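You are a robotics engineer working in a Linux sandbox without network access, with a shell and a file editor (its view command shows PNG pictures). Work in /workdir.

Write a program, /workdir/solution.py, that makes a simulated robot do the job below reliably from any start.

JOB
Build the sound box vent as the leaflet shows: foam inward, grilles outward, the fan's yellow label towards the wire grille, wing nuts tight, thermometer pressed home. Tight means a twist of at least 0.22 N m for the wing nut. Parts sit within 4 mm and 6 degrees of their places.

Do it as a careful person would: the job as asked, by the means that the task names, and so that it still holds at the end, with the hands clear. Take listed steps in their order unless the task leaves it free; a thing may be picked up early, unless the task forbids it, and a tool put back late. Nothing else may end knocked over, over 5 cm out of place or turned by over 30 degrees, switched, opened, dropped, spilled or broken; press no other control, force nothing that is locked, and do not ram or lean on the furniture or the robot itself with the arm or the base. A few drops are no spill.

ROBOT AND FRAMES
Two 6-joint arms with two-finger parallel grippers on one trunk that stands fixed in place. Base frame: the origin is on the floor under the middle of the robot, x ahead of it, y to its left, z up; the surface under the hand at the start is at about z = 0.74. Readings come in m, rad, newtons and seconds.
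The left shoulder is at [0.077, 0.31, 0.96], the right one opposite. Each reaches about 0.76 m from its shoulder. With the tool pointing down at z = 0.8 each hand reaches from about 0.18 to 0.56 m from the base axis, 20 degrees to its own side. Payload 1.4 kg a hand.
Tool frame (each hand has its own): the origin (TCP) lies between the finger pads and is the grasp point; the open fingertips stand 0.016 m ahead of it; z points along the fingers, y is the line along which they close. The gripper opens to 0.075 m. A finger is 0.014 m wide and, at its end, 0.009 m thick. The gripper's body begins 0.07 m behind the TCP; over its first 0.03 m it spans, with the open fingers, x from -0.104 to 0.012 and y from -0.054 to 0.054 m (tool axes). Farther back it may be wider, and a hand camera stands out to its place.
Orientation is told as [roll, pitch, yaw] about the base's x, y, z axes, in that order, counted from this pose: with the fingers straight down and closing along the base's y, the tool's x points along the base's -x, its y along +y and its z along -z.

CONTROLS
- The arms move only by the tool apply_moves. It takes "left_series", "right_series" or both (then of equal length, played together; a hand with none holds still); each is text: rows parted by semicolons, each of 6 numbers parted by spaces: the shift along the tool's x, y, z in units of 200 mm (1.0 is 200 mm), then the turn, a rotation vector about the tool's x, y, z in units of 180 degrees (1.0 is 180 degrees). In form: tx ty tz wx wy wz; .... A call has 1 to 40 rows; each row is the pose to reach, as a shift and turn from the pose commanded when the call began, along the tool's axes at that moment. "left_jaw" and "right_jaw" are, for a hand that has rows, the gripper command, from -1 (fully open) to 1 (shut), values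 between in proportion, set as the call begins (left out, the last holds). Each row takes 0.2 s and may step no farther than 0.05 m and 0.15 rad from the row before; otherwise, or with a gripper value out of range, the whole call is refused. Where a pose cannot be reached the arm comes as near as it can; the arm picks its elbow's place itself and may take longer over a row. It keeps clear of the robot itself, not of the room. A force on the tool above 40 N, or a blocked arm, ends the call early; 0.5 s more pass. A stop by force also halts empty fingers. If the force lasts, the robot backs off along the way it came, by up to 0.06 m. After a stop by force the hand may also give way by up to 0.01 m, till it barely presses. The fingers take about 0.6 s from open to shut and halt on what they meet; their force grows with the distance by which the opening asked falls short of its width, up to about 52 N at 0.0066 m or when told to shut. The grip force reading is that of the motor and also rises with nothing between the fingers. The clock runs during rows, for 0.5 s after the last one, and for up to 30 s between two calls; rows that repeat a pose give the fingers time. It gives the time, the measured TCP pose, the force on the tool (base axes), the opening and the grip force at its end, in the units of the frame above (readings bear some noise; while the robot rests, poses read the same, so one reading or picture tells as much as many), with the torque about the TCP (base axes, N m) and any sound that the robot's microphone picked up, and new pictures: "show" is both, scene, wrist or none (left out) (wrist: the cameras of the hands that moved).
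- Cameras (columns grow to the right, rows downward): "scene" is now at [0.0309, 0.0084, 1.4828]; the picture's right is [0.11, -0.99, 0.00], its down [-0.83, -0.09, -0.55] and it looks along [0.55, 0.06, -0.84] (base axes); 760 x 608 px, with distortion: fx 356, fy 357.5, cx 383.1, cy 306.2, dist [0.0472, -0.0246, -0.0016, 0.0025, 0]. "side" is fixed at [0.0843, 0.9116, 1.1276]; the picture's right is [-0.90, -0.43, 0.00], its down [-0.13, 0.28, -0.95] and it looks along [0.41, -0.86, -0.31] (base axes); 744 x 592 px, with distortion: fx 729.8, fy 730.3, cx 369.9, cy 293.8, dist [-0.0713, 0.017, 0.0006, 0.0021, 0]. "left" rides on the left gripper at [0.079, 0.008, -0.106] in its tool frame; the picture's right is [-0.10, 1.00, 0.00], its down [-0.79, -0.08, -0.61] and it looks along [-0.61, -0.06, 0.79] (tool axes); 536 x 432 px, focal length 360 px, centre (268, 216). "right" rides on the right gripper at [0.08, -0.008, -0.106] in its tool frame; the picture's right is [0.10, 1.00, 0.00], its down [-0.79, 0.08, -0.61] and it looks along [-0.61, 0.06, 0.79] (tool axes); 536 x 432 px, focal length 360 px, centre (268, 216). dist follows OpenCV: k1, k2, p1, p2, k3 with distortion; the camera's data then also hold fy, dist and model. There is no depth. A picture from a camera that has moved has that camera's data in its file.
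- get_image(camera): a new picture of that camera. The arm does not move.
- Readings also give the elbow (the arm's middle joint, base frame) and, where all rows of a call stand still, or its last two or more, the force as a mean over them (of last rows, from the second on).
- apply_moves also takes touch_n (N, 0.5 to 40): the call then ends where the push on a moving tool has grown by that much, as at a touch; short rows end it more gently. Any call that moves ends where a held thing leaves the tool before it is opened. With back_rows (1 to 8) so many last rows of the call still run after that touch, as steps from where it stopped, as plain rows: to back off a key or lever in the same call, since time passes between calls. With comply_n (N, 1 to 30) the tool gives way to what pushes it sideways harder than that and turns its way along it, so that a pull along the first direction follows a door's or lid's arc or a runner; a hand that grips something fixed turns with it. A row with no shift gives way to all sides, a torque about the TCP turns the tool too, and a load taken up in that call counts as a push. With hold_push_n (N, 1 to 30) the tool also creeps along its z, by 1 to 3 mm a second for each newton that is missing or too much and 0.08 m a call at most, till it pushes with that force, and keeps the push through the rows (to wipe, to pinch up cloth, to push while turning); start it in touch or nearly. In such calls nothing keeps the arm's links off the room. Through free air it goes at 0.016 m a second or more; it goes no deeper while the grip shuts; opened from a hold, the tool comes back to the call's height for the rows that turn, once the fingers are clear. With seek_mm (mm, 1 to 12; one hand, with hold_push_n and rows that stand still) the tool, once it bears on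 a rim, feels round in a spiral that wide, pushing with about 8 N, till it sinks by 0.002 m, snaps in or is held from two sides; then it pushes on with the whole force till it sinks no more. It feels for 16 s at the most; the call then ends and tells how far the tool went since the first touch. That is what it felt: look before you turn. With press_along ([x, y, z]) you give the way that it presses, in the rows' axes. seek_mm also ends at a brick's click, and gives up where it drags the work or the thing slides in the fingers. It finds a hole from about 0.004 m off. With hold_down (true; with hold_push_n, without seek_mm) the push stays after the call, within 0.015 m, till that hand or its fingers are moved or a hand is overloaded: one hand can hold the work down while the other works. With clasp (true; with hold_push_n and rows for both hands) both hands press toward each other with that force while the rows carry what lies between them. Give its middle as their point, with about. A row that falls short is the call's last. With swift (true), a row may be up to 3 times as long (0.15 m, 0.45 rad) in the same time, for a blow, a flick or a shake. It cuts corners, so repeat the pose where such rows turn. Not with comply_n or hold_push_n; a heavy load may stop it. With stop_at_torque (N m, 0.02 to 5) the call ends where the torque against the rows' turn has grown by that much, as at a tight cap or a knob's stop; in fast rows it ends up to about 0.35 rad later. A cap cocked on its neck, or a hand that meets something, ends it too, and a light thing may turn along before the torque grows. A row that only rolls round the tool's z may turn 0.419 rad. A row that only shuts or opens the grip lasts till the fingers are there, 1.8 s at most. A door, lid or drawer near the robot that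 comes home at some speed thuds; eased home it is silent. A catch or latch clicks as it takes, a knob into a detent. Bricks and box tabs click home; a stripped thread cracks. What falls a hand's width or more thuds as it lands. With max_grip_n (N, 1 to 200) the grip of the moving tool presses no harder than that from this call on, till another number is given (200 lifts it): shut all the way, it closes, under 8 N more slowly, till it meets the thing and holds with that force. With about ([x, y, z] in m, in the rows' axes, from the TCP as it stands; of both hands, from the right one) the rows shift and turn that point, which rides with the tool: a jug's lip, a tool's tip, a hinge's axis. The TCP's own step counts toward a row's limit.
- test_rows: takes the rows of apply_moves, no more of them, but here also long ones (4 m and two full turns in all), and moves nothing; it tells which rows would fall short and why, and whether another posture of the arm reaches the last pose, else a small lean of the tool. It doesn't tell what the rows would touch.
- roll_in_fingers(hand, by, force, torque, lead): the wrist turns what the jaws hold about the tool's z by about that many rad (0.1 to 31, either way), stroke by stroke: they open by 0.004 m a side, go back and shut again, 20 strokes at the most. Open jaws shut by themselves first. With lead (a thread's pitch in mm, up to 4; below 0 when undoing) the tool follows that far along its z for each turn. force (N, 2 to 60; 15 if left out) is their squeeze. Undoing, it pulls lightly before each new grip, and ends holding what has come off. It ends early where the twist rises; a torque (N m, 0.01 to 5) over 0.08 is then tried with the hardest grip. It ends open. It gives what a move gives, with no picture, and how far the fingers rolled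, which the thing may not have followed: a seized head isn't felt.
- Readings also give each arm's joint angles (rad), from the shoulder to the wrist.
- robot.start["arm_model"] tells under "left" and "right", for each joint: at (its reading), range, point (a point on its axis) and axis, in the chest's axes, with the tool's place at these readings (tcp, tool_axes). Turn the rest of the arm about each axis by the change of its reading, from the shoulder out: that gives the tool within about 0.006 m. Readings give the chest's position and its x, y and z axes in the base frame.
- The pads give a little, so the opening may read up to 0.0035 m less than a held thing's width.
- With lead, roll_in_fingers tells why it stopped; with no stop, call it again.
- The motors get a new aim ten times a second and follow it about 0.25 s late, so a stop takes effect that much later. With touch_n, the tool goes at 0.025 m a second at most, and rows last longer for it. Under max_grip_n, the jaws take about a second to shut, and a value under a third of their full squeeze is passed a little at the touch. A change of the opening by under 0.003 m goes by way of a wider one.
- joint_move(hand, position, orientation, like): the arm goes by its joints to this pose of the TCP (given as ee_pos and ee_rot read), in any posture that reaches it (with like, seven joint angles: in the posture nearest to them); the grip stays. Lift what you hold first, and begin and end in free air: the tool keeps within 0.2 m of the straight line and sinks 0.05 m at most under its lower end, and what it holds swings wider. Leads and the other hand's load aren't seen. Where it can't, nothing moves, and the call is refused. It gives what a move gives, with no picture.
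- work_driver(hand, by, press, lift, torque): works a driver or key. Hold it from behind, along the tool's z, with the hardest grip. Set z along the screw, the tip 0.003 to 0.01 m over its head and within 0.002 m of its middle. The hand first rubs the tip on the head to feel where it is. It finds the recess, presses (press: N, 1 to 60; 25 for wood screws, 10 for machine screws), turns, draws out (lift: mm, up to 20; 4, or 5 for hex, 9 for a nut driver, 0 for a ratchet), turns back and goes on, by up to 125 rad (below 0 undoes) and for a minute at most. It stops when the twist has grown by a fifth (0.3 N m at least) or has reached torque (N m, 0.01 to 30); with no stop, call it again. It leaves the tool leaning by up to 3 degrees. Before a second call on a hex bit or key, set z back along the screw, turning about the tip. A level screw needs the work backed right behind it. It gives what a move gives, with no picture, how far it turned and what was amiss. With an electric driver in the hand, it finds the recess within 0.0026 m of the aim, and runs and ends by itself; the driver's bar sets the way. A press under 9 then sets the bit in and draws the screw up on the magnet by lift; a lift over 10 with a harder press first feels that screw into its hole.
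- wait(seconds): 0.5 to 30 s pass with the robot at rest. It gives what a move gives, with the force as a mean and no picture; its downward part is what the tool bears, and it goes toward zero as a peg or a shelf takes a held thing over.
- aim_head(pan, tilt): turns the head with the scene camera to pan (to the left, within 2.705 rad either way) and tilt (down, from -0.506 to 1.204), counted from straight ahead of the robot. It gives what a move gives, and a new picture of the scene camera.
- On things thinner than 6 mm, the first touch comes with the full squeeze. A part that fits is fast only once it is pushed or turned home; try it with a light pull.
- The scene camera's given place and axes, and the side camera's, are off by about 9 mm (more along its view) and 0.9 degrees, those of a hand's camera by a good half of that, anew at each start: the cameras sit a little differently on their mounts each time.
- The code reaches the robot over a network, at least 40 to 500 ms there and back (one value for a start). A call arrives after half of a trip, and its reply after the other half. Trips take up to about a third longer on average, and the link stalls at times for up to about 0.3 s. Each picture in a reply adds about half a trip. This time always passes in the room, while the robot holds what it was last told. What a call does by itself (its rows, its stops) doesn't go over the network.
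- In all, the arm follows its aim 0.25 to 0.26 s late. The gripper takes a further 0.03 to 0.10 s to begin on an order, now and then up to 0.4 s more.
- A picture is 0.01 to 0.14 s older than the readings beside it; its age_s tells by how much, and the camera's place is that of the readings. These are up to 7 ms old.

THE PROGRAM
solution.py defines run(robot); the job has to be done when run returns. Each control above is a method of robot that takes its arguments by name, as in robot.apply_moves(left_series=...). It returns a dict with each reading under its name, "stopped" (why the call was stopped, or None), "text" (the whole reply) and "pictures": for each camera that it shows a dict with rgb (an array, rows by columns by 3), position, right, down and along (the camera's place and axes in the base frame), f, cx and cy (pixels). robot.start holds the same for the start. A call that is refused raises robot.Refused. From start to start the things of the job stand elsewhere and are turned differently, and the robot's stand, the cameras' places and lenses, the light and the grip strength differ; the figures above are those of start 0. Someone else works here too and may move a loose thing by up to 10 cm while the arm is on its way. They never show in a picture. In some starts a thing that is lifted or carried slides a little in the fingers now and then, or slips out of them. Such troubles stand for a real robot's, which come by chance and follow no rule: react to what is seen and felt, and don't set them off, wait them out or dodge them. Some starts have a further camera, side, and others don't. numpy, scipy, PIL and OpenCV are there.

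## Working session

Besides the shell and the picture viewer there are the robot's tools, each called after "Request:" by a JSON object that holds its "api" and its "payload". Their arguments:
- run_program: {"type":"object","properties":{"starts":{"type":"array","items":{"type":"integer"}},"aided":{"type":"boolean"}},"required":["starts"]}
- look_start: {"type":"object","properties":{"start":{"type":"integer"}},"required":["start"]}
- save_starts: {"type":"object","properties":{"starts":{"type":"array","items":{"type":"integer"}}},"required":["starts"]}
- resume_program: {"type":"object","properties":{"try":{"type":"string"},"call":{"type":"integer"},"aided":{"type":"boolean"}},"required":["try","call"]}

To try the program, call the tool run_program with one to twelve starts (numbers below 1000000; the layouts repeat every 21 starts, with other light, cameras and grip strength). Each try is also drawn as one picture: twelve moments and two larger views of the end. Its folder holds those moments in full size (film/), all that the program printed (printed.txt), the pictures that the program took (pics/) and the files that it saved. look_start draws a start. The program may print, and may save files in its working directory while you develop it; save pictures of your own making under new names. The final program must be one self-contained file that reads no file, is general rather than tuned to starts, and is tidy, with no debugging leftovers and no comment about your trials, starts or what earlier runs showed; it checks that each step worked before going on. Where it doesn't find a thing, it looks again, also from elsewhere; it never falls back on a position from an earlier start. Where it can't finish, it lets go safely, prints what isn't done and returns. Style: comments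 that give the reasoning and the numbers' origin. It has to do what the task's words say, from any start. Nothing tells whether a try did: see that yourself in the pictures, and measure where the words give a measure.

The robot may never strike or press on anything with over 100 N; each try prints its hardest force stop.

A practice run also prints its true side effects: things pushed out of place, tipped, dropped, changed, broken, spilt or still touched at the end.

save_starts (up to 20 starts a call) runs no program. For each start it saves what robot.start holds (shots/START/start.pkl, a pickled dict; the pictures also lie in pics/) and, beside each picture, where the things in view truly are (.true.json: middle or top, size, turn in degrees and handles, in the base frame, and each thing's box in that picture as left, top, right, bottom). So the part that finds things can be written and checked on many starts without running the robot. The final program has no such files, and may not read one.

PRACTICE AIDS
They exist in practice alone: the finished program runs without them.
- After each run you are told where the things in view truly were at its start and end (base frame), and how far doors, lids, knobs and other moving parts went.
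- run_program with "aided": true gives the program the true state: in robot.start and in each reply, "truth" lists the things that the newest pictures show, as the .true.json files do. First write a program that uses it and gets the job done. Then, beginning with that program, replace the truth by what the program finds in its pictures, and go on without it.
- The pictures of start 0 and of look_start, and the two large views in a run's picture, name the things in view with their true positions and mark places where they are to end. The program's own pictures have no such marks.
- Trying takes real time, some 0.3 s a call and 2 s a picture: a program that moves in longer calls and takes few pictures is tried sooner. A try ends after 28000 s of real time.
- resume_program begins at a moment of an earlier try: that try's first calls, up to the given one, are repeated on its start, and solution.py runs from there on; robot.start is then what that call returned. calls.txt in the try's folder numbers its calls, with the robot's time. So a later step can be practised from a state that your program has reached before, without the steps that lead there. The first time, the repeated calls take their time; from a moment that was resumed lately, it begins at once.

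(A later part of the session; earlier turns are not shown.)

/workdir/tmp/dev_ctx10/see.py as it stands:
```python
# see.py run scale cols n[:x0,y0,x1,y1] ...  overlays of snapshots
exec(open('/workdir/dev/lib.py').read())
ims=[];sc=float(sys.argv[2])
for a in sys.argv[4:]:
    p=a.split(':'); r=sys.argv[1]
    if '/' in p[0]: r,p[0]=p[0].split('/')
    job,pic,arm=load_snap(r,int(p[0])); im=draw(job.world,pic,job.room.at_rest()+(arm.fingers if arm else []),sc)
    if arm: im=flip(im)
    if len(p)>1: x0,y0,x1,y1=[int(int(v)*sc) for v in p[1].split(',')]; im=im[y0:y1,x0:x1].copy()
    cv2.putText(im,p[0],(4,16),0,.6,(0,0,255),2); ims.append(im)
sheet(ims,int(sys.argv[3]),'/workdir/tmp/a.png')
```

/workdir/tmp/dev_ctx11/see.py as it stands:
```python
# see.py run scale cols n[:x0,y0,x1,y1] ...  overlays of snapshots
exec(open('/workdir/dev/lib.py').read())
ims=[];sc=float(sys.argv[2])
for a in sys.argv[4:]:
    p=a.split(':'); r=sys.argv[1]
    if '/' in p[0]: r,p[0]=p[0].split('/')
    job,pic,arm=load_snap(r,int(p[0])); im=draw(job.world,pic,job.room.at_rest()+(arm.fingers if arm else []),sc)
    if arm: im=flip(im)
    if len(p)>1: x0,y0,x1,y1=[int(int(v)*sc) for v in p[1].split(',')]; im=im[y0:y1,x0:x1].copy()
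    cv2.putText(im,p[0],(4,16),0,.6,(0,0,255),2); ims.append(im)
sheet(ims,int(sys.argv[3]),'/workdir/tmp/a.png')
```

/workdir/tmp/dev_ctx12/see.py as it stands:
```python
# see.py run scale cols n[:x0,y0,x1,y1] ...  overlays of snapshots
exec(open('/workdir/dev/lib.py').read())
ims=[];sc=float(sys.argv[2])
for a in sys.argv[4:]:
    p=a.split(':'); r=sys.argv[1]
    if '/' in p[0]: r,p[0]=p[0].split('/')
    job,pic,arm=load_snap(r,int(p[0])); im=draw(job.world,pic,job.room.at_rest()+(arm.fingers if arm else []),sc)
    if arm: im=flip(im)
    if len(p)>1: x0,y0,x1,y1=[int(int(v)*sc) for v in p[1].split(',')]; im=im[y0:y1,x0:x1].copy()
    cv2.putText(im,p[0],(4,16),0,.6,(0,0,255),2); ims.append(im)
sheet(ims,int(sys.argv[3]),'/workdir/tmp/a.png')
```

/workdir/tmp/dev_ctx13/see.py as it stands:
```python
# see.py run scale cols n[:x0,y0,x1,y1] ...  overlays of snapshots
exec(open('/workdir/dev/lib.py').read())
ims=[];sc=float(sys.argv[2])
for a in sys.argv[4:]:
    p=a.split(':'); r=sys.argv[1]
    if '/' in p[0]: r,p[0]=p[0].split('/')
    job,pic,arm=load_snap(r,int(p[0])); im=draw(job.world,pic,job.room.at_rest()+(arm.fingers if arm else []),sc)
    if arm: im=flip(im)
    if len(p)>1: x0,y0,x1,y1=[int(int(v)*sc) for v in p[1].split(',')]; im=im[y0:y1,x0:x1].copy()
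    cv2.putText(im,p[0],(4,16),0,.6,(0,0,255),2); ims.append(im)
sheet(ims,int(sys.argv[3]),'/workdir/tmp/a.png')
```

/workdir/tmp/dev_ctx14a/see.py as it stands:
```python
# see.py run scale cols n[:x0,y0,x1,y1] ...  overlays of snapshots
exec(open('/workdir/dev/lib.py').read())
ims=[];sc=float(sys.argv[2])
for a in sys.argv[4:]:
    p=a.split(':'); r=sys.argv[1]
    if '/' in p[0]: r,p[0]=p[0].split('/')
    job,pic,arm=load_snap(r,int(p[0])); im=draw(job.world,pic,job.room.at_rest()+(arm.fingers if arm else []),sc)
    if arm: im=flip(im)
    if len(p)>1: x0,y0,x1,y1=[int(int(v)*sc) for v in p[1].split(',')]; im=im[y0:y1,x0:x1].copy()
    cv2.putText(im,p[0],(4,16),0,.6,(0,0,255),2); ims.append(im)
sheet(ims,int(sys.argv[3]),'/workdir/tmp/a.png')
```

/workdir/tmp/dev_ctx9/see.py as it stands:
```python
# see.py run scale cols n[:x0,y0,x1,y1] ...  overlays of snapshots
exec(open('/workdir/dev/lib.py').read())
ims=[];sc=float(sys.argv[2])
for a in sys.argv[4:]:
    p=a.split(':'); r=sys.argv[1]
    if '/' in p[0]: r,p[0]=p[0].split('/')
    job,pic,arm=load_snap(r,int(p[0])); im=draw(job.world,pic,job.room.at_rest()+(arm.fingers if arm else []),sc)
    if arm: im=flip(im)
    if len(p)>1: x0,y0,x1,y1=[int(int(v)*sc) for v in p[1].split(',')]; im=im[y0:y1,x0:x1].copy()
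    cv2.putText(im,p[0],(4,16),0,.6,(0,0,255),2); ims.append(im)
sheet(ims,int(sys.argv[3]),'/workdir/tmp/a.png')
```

```bash
cd /workdir; for r in 036_start246 036_start271; do echo $r; sed -n '/== step 10/,$p' runs/$r/out.txt | grep -v "glance\|@\|width\|aim" | cut -c1-190 | head -120; done
```

```text
036_start246
== step 10 side wall 1 of 2 call 13 cpu 49.87 t 66.60
  plan wall ((left [0.0 2.2 73.0] [0.1 0.0 -1.0] floor328,-17,-92)) 2.60 2 0
   confirm wall 0 0.78 0.96 [0.2 0.4 0.0] [-0.1 -0.0 -0.2]
   lifted 15.01 [1.0 0.2 -4.1]
   confirm wall 0 0.86 0.97 [0.3 -0.0 -0.4] [0.1 -0.2 -0.0]
   confirm wall 0 0.87 0.97 [0.4 -0.0 -0.7] [0.0 -0.3 -0.0]
   down 4.55 [1.3 -1.1 6.7] [3.1 -2.1 -0.0] [0.2 0.5 0.9]
   down 0.21 [-1.5 -0.2 1.9] [0.2 -1.6 -0.0] [-2.7 0.3 0.1]
   down -0.80 [0.0 -1.9 -0.3] [-0.4 -0.4 -0.2] [-2.4 2.7 -0.9]
   confirm wall 0 0.90 0.96 [0.0 -0.0 0.0] [0.0 -0.1 0.2]
   lies [0.0 -0.0 0.0] [0.0 -0.1 0.2]
   truth wall [322.0 -23.0 795.0] -92.00 0 belief off [7.5 6.4 -0.1]
== step 11 side wall 2 of 2 call 42 cpu 56.42 t 115.40
  plan wall ((left [0.0 2.2 73.0] [0.1 0.0 -1.0] rack451,449,2)) 2.45 2 0
   confirm wall 0 0.76 0.96 [0.3 0.2 0.0] [-0.1 -0.3 -0.0]
   lifted 21.35 [-0.6 0.2 -3.4]
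   DROP 0.20 [433.7 352.7 788.1] [-0.3 -0.1 0.9]
   inspect wall (0.86 0.85) [-0.0 0.0 -0.3] [-0.0 -1.8 -0.1]
   tab (0.02696 0.11)
   find wall False -0.13 (0.37 16541.66 23732.54) (0.87 0.61 -0.05 0.01 0.60 -1.54) 4973 [449.5 348.3 766.0] [-1.0 -0.2 0.0] 101.20
   find wall False 0.23 (0.20 1367.68 2676.89) (0.23 0.53 0.27 0.08 -0.46 -0.13 -0.08 -0.94) 22545 [743.0 3.5 787.8] [-0.0 -0.0 1.0] -81.62
   tab (0.01933 0.11)
   find wall False 0.78 (0.69 12208.06 18857.34) (0.08 1.06 0.34 0.20 1.78 -1.51) 40324 [440.8 345.3 776.5] [-1.0 -0.1 0.0] 98.18
   tab (0.01933 0.11)
   tab (0.0153 0.16)
   find wall False 1.11 (0.81 16430.75 26876.10) (2.61 2.34 1.40 0.33 2.40 -1.29) 43853 [440.3 345.7 774.6] [-1.0 -0.1 -0.0] 97.93
   tab (0.0153 0.16)
   truth wall [435.0 338.0 776.0] 98.00 90 belief off [5.3 7.7 -1.4]
   confirm wall 0 0.74 0.96 [0.8 -0.0 0.9] [0.0 0.4 -0.0]
  plan scoop left 6.63 [145.4 2.2 12.5] [-0.8 -0.0 -0.6] 30.10 [455.2 481.8 786.5]
   before [-0.0 1.2 1.7] [-0.2 -0.2 0.3] [-2.1 -4.1 1.5]
   under [0.7 4.4 2.0] [-0.2 -0.4 0.1] [0.3 3.4 0.6]
   confirm wall 0 0.45 0.98 [-7.8 -2.3 7.5] [-1.4 3.4 1.4]
   confirm wall 1 0.45 0.98 [-7.9 -2.9 7.0] [-1.4 3.3 1.7]
   confirm wall 2 0.44 0.98 [-8.2 -3.5 5.9] [-1.4 3.2 1.9]
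  meeting left [0.0 1.0 0.0 -0.8 0.0 -0.6] [0.0 1.0 0.0 0.3 0.0 -1.0] [422.7 -27.0 1035.8] 0.57 [-6.8 1.1 106.0 32.4 -41.6 77.2] [55.0 -9.4 112.3 25.2 -26.3 44.8]
   confirm wall 0 0.44 0.97 [0.3 -1.4 -2.5] [-0.1 -0.9 0.6]
   confirm wall 1 0.42 0.96 [1.8 -1.2 -4.0] [0.1 -2.9 0.7]
   confirm wall 2 0.43 0.97 [1.9 -0.7 -3.5] [0.0 -2.8 0.4]
   met 0.24
  TROUBLE the hands do not find each other 83
  meeting left [0.0 1.0 0.0 -0.8 0.0 -0.6] [0.0 1.0 0.0 0.3 0.0 -1.0] [421.8 26.2 929.6] 0.59 [-5.7 -11.5 128.3 24.9 -26.1 83.0] [44.9 -5.8 137.0 -9.9 1.3 49.7]
   confirm wall 0 0.48 0.96 [-0.4 0.1 -0.6] [0.1 -0.2 -0.0]
   confirm wall 1 0.53 0.96 [0.1 1.7 -7.5] [0.2 -3.2 -0.6]
   confirm wall 2 0.52 0.96 [0.2 1.1 -6.6] [0.1 -3.1 -0.3]
   met 0.22
  TROUBLE the hands do not find each other 88
  meeting left [0.0 1.0 0.0 -0.8 0.0 -0.6] [0.0 1.0 0.0 0.3 0.0 -1.0] [440.6 89.4 900.8] 0.58 [-2.3 -9.8 120.5 36.4 -15.5 77.9] [46.3 10.9 131.9 -28.9 9.2 42.3]
   confirm wall 0 0.47 0.98 [-0.3 -0.0 -1.8] [0.1 -0.6 0.1]
   confirm wall 1 0.53 0.99 [0.9 -2.2 -3.9] [0.3 -2.6 1.1]
   confirm wall 2 0.53 0.97 [1.1 0.2 -4.9] [0.2 -3.1 0.0]
   met 0.21
  TROUBLE the hands do not find each other 93
  meeting left [0.1 1.0 0.0 -0.8 0.1 -0.6] [0.0 1.0 0.0 0.3 0.0 -1.0] [413.2 -7.3 1050.4] 0.66 [-4.0 -8.9 113.0 27.8 -42.1 71.1] [57.1 -20.6 134.3 0.1 -29.6 53.2]
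   confirm wall 0 0.43 0.98 [0.4 -0.7 2.1] [-0.0 0.6 0.3]
   confirm wall 1 0.43 0.98 [0.8 0.6 2.1] [-0.1 0.1 -0.3]
   confirm wall 2 0.44 0.98 [0.9 0.2 2.4] [-0.1 0.2 -0.1]
   met 0.19
  TROUBLE the hands do not find each other 98
  meeting left [0.1 1.0 0.0 -0.8 0.1 -0.6] [0.0 1.0 0.0 0.3 0.0 -1.0] [348.8 18.0 1003.1] 0.57 [-1.5 -33.1 138.7 29.8 -37.2 85.2] [66.6 -13.2 121.7 18.8 -21.8 46.0]
   confirm wall 0 0.53 0.99 [0.1 0.2 -1.6] [-0.1 -0.9 -0.1]
   confirm wall 1 0.54 0.99 [0.3 0.9 -1.2] [-0.1 -0.8 -0.4]
   confirm wall 2 0.54 0.99 [0.3 0.3 -0.8] [-0.1 -0.8 -0.2]
   met 0.20
  TROUBLE the hands do not find each other 103
  meeting left [0.1 1.0 0.0 -0.8 0.1 -0.6] [0.0 1.0 0.0 0.1 0.0 -1.0] [443.4 119.3 1073.3] 0.59 [1.5 -36.9 119.5 39.6 -14.7 82.2] [44.8 -1.4 122.7 -16.2 7.7 64.4]
   confirm wall 0 0.54 0.99 [0.1 0.5 0.6] [0.0 0.2 -0.2]
   confirm wall 1 0.56 0.99 [1.0 0.7 1.7] [0.3 -0.2 -0.1]
   loosened after 0.48 0.48
   met 0.87
   met 0.90
  plan wall ((right [-48.5 2.2 72.9] [0.1 -0.0 -1.0] table370,-500,-0)) 6.18 2 0
   confirm wall 0 0.71 0.93 [-0.2 -0.0 -1.5] [0.0 0.2 0.0]
   down 0.74 [-1.8 -0.8 0.7] [-0.1 0.3 -0.5] [-1.1 -0.2 4.5]
   confirm wall 0 0.77 0.94 [0.5 2.0 -0.0] [-0.0 0.0 -0.8]
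   lies [0.1 0.5 -0.0] [-0.0 0.0 -0.8]
   truth wall [359.0 -502.0 788.0] -1.00 0 belief off [11.2 4.7 -0.0]
  plan wall ((right [-36.0 2.2 73.0] [0.3 0.0 -1.0] floor439,-21,88)) 2.90 2 0
   confirm wall 0 0.73 0.88 [-0.5 -0.2 -0.0] [0.0 0.1 0.0]
   confirm wall 0 0.76 0.90 [0.7 0.3 0.5] [-0.0 -0.5 0.4]
   confirm wall 0 0.58 0.90 [-0.9 0.1 -0.9] [-0.1 0.8 0.1]
   down 5.54 [-1.8 -0.4 7.8] [2.9 2.1 0.1] [-1.3 -0.1 -1.5]
   down -1.04 [3.1 -0.1 -0.1] [0.0 0.9 -0.2] [4.3 1.1 0.9]
   down -0.22 [0.6 -1.6 0.1] [-0.8 0.3 -0.1] [3.1 1.5 0.5]
   confirm wall 0 0.60 0.88 [0.2 0.1 -0.7] [-0.2 -0.2 -0.0]
   lies [0.2 0.1 -0.7] [-0.2 -0.2 0.0]
   truth wall [429.0 -28.0 795.0] 88.00 0 belief off [7.3 5.4 -0.8]
== end call 162 t 508.40
036_start271
== step 10 side wall 1 of 2 call 13 cpu 50.02 t 62.40
  plan wall ((left [-24.0 2.2 73.0] [0.3 0.0 -1.0] floor394,75,-87)) 2.92 2 0
   confirm wall 0 0.77 0.97 [0.1 0.6 0.0] [-0.2 -0.1 -0.5]
   lifted 21.43 [-1.4 -1.2 -2.8]
   confirm wall 0 0.86 0.91 [-0.1 -0.0 -0.3] [0.1 0.1 0.1]
   confirm wall 0 0.79 0.95 [0.4 0.0 -0.3] [0.0 -0.3 0.1]
   down 5.28 [1.0 -0.5 7.3] [3.0 -1.9 0.0] [0.3 -0.4 -0.3]
   down 1.01 [-0.1 0.1 2.9] [-0.0 -1.9 0.0] [-4.2 -1.3 0.9]
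   down -1.02 [1.5 -0.6 -0.6] [-0.0 -0.4 0.1] [-1.7 1.2 0.0]
   confirm wall 0 0.78 0.95 [0.2 -0.1 -0.2] [0.0 0.0 0.3]
   lies [0.2 -0.1 -0.2] [0.0 0.0 0.3]
   truth wall [407.0 91.0 795.0] -87.00 0 belief off [-11.0 -15.2 -0.4]
== step 11 side wall 2 of 2 call 45 cpu 56.17 t 109.30
  plan wall ((left [-24.0 2.2 73.0] [0.4 0.0 -0.9] rack537,499,1)) 2.99 2 0
   confirm wall 0 0.77 0.96 [0.1 0.3 -0.0] [-0.1 -0.1 0.3]
   lifted 16.68 [0.1 -0.3 -2.6]
   DROP 0.16 [447.5 437.0 788.1] [0.3 -0.2 0.9]
   !! 58 heard thud, thud
   inspect wall (0.81 0.80) [-0.2 -0.0 0.2] [0.0 -0.9 -0.0]
   loosened after 0.50 0.50
   find wall False -1.29 (0.10 4274.12 20278.80) (-0.08 -0.26 0.01 -0.05 -0.95 -0.87) 2669 [492.6 423.0 806.1] [-0.0 -0.0 1.0] -160.97
   tab (0.06 0.06)
   find wall False 0.29 (0.66 192.63 2287.46) (0.70 1.26 0.44 -0.26 1.29 -0.03 1.13 -1.48) 17361 [509.6 389.5 766.6] [0.1 -1.0 0.0] -175.93
   tab (0.35 0.25)
   find wall False 1.95 (0.79 513.89 20225.48) (1.95 1.28 -0.23 0.50 0.49 -2.35) 31589 [508.8 473.8 788.0] [0.0 -0.9 -0.4] -178.03
   tab (0.25 0.35)
   truth wall [407.0 91.0 795.0] -87.00 0 belief off [101.8 382.8 -7.0]
  plan scoop left 0.49 [90.3 2.2 6.7] [-0.6 0.0 0.8] 15.78 [424.3 483.7 820.4]
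   loosened after 0.33 0.33
   before [0.1 -0.6 -1.9] [-0.0 -0.1 0.0] [0.4 -0.3 1.1]
   under [-0.7 0.5 -3.6] [-0.3 -0.0 -0.1] [1.8 3.5 -1.2]
  TROUBLE the fingers did not get the wall 77
   tab (0.28 0.23)
   find wall False 2.27 (0.89 632.84 33047.20) (2.27 0.13 0.11 0.10 0.88 -2.22) 2597 [522.2 487.8 766.2] [0.0 -1.0 -0.0] -179.29
   tab (0.23 0.28)
   truth wall [407.0 91.0 795.0] -87.00 0 belief off [115.2 396.8 -28.8]
   confirm wall 0 0.52 0.93 [-0.8 0.0 1.0] [0.0 -0.1 0.0]
   confirm wall 1 0.52 0.93 [-1.0 0.1 1.2] [0.0 -0.1 0.1]
  TROUBLE the wall lies flat where no finger gets under it 82
   find rack False 2.20 (0.55 19484.97 11165.92) (2.70 0.49 0.73 0.26) 2497 [538.2 414.9 749.4] [0.0 0.0 1.0] 1.00
   find tray False 3.24 (0.76 19718.99 8947.07) (3.74 3.08 2.07 2.15 2.01 3.08 2.14) 12337 [525.2 -272.9 758.6] [-0.0 0.0 1.0] 5.52
   find floor False 3.22 (0.74 28452.98 12777.74) (3.72 1.65 1.71 1.62 1.72) 11041 [449.4 77.8 806.7] [-0.0 -0.0 1.0] 92.71
   find lid False 3.57 (0.85 13544.97 5973.72) (4.07 3.99 2.22 1.25 3.99) 10801 [692.9 103.1 754.4] [0.0 -0.0 1.0] -91.85
   loosened after 0.37 0.37
   tab (0.27 0.24)
   find wall False 1.73 (0.77 1968.93 25097.80) (1.17 2.23 1.34 -0.53 0.72 -1.97) 2453 [517.3 486.0 766.5] [0.0 -1.0 0.0] -179.23
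   tab (0.24 0.27)
   truth wall [407.0 91.0 795.0] -87.00 0 belief off [110.3 395.0 -28.5]
   confirm wall 0 0.67 0.96 [-6.1 0.0 4.9] [-0.0 0.1 0.1]
  TROUBLE the wall lies flat where no finger gets under it 88
   tab (0.23 0.24)
   find wall False 2.21 (0.87 1785.37 35367.43) (1.34 2.71 0.09 0.01 1.10 -1.82) 1733 [529.6 478.1 766.4] [-0.0 1.0 0.0] 0.75
   tab (0.23 0.24)
   tab (0.25 0.23)
   find wall False 2.20 (0.88 3.238e-05 28907.90) (2.70 1.12 -1.07 0.08 1.43 -1.73) 1877 [521.0 487.3 765.9] [0.0 -1.0 0.0] -179.27
   tab (0.23 0.25)
   truth wall [407.0 91.0 795.0] -87.00 0 belief off [114.0 396.3 -29.1]
   confirm wall 0 0.86 0.97 [-1.1 0.0 8.3] [-0.0 -0.1 0.0]
  TROUBLE the wall lies flat where no finger gets under it 95
   find rack False 2.11 (0.55 18083.12 10340.43) (2.61 0.55 -0.01 0.29) 2449 [537.0 416.5 749.2] [-0.0 -0.0 1.0] 1.09
   find tray False 3.22 (0.77 19740.16 8936.43) (3.72 3.06 2.01 2.14 2.01 3.06 2.13) 12385 [525.1 -271.4 758.6] [-0.0 0.0 1.0] 5.59
   find floor False 3.19 (0.73 28414.86 12771.32) (3.69 1.31 1.72 0.55 1.72) 11137 [448.8 79.2 806.6] [-0.0 -0.0 1.0] 92.79
   find lid False 3.55 (0.84 13499.13 5936.95) (4.05 3.96 2.31 2.18 3.97) 10849 [692.2 104.9 754.3] [0.0 -0.0 1.0] -91.79
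   tab (0.28 0.24)
   find wall False 2.15 (0.87 1093.35 40724.59) (2.65 0.97 -0.25 -0.26 1.30 -1.62) 1301 [522.2 490.4 766.3] [0.0 -1.0 0.0] -179.21
   tab (0.24 0.28)
   truth wall [407.0 91.0 795.0] -87.00 0 belief off [115.2 399.4 -28.7]
   confirm wall 0 0.61 0.97 [-1.1 0.0 7.4] [-0.0 0.1 0.1]
  TROUBLE the wall lies flat where no finger gets under it 101
   tab (0.27 0.23)
   find wall False 2.28 (0.91 5.882e-05 38083.42) (2.78 1.05 -0.29 -0.30 1.40 -1.78) 1805 [521.9 489.3 766.4] [0.0 -1.0 0.0] -179.16
   tab (0.23 0.27)
   truth wall [407.0 91.0 795.0] -87.00 0 belief off [114.9 398.3 -28.6]
   confirm wall 0 0.90 0.96 [-0.4 0.0 9.4] [0.0 0.0 0.0]
  TROUBLE the wall lies flat where no finger gets under it 106
   find rack False 2.13 (0.55 17964.88 10332.65) (2.63 0.46 0.35 0.53) 2449 [536.8 418.2 749.1] [0.0 -0.0 1.0] 1.15
   find tray False 3.18 (0.75 19733.95 8946.50) (3.68 3.03 2.09 2.14 2.15 3.03 2.13) 12385 [525.1 -269.7 758.6] [0.0 0.0 1.0] 5.63
   find floor False 3.17 (0.72 28426.64 12831.15) (3.67 1.57 1.71 0.91 1.72) 11185 [448.7 80.7 806.7] [-0.0 -0.0 1.0] 92.84
   find lid False 3.59 (0.85 13518.70 5937.12) (4.09 3.99 2.22 1.89 3.99) 10897 [692.0 106.6 754.4] [0.0 -0.0 1.0] -91.76
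   loosened after 0.33 0.33
   tab (0.07101 0.32)
   find wall False 2.20 (0.92 -6.876e-06 32354.95) (-0.32 2.70 -0.64 -0.44 -0.32 -1.71) 2741 [528.6 480.9 766.6] [0.0 -1.0 0.0] -179.29
   tab (0.07101 0.32)
   truth wall [407.0 91.0 795.0] -87.00 0 belief off [121.6 389.9 -28.4]
   loosened after 0.35 0.35
   confirm wall 0 0.95 0.95 [0.0 0.0 3.4] [-0.0 -0.2 0.0]
  TROUBLE the wall lies flat where no finger gets under it 112
FAILED ^^^^^^^^^^^^^^^^^^^^^^^^^^^^^^^^^^^^^^^^^^^^^^^^^^^^^^^^^^^^^^^^^^^^^^^^^^^^^^^^^^^^^^^^^^^^^^^^^^^^^^^^^^^^^^
  File "solution.py", line 2491, in panel
    self.bring(thing, seats)
    ~~~~~~~~~~^^^^^^^^^^^^^^
  File "solution.py", line 2142, in bring
    (self.scoop if thing.name == "wall" and lies_flat(thing) else self.rake)(thing)
    ~~~~~~~~~~~~~~~~~~~~~~~~~~~~~~~~~~~~~~~~~~~~~~~~~~~~~~~~~~~~~~~~~~~~~~~~^^^^^^^
  File "solution.py", line 2301, in scoop
    return self.shove(wall)
           ~~~~~~~~~~^^^^^^
  File "solution.py", line 2355, in shove
    raise Trouble("the wall lies flat where no finger gets under it")
<run_path>.Trouble: the wall lies flat where no finger gets under it

   find rack False 2.20 (0.57 17769.81 10203.16) (2.70 0.51 0.51 1.52) 2449 [536.8 418.5 749.4] [0.0 0.0 1.0] 1.16
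   find tray False 3.23 (0.77 19714.37 8939.95) (3.73 3.07 2.06 2.14 2.15 3.07 2.13) 12433 [525.2 -269.3 758.6] [0.0 0.0 1.0] 5.65
   find floor False 3.19 (0.73 28501.61 12769.57) (3.69 1.75 1.34 1.61 1.73) 11233 [448.8 81.2 806.6] [-0.0 -0.0 1.0] 92.85
   find lid False 3.58 (0.85 13553.72 5971.59) (4.08 3.99 2.32 2.25 3.98) 10897 [692.1 107.0 754.3] [0.0 -0.0 1.0] -91.74
   inspect wall (0.83 0.85) [-0.0 0.0 -0.1] [-0.0 0.9 0.0]
   confirm wall 0 0 0.95 [0.0 0.0 0.0] [0.0 0.0 0.0]
   confirm wall 1 0 0.95 [0.0 0.0 0.0] [0.0 0.0 0.0]
  TROUBLE the wall is not where it was 118
   tab (0.24 0.23)
   find wall False 2.34 (0.92 839.34 42828.77) (2.84 1.00 -0.32 2.40 1.00 -1.88) 1589 [528.9 479.4 766.5] [-0.0 1.0 0.0] 0.83
   tab (0.24 0.23)
   loosened after 0.40 0.40
   tab (0.18 0.24)
   find wall False 1.83 (0.84 925.29 28397.14) (2.33 0.74 0.06 0.10 1.16 -1.69) 2309 [534.7 476.4 766.6] [-0.0 1.0 0.0] 0.95
   tab (0.18 0.24)
   truth wall [407.0 91.0 795.0] -87.00 0 belief off [127.7 385.4 -28.4]
   loosened after 0.36 0.37
   confirm wall 0 0 0.99 [0.0 0.0 0.0] [0.0 0.0 0.0]
   confirm wall 1 0 0.99 [0.0 0.0 0.0] [0.0 0.0 0.0]
```

View /workdir/runs/036_start271/film.png

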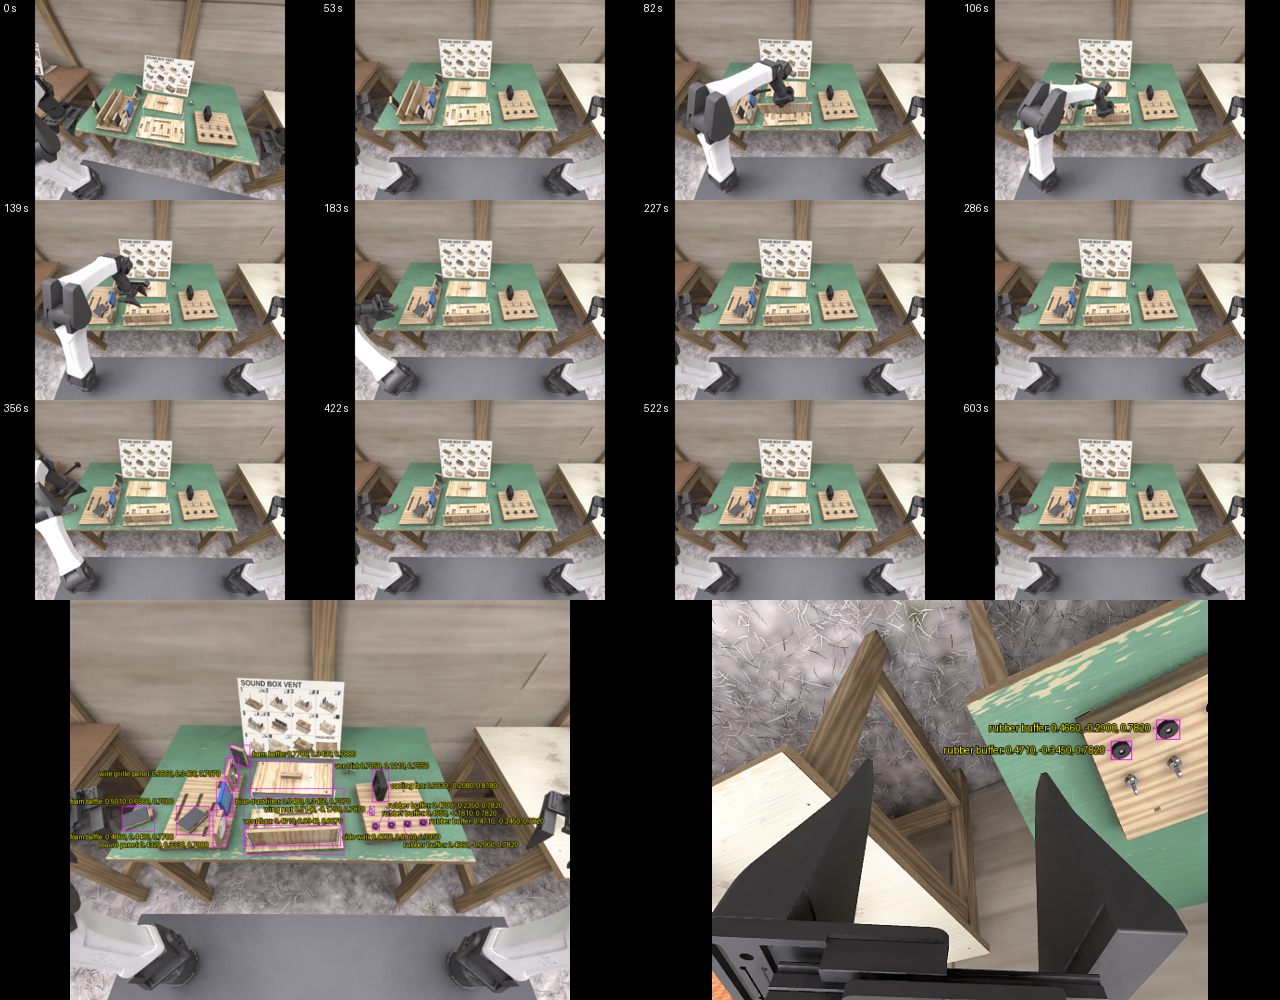

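```bash
cd /workdir; export OMP_NUM_THREADS=1 OPENBLAS_NUM_THREADS=1; ls runs/036_start246/snap* | xargs -n1 basename | tr '\n' ' '; sed -n '/plan scoop/,/plan wall/p' runs/036_start246/out.txt | grep "glance\|@\|width\|met" | cut -c1-150 | head -40;  python dev/see.py 036_start246 1 4 73 75 77 79 81 83 86 88 91 93 106 108
```

```text
snap_006.pkl snap_008.pkl snap_011.pkl snap_013.pkl snap_015.pkl snap_024.pkl snap_034.pkl snap_042.pkl snap_044.pkl snap_057.pkl snap_060.pkl snap_064.pkl snap_066.pkl snap_068.pkl snap_070.pkl snap_073.pkl snap_075.pkl snap_077.pkl snap_079.pkl snap_081.pkl snap_083.pkl snap_086.pkl snap_088.pkl snap_091.pkl snap_093.pkl snap_096.pkl snap_098.pkl snap_101.pkl snap_103.pkl snap_106.pkl snap_108.pkl snap_110.pkl snap_120.pkl snap_127.pkl snap_129.pkl snap_138.pkl snap_148.pkl snap_160.pkl    glance left 0.67 0.68 [-1.5 1.5 0.1] [0.4 -0.2 0.5]
      @70
      @73
      @75
   width 0.013 0.0164 grip off [-3.4 1.4 -2.5] [-0.2 -0.4 0.1]
      @77
   glance left 0.60 0.69 [0.9 1.0 -3.6] [0.2 0.1 -0.6]
      @79
   glance left 0.51 0.80 [-0.7 2.1 0.8] [-0.3 -0.2 -0.1]
      @81
   glance right 0.59 0.56 [-4.2 0.7 -1.8] [0.5 0.4 -1.0]
      @83
   met 0.24
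   glance left 0.45 0.71 [1.6 0.9 -0.2] [-0.1 0.1 0.2]
      @86
   glance right 0.53 0.60 [-0.1 -0.5 -2.4] [-0.2 0.3 -0.5]
      @88
   met 0.22
   glance left 0.50 0.56 [0.7 -0.7 -1.4] [-0.2 0.2 0.0]
      @91
   glance right 0.51 0.56 [2.2 -0.5 -1.6] [-0.3 0.2 -0.4]
      @93
   met 0.21
   glance left 0.51 0.75 [-0.2 1.3 0.1] [0.0 -0.1 0.1]
      @96
   glance right 0.55 0.58 [-1.1 0.4 -1.7] [0.3 -0.2 -0.3]
      @98
   met 0.19
   glance left 0.52 0.76 [0.7 0.9 0.2] [-0.1 0.0 0.1]
      @101
   glance right 0.62 0.56 [0.7 0.8 -1.9] [0.1 0.0 -0.4]
      @103
   met 0.20
   glance left 0.60 0.65 [0.4 1.7 -1.8] [0.0 0.2 0.1]
      @106
   glance right 0.60 0.48 [0.1 0.9 -1.3] [-0.3 0.2 -0.0]
      @108
   met 0.87
   glance right 0.59 0.52 [-1.2 0.1 0.1] [-0.3 -0.1 -0.3]
      @110
```

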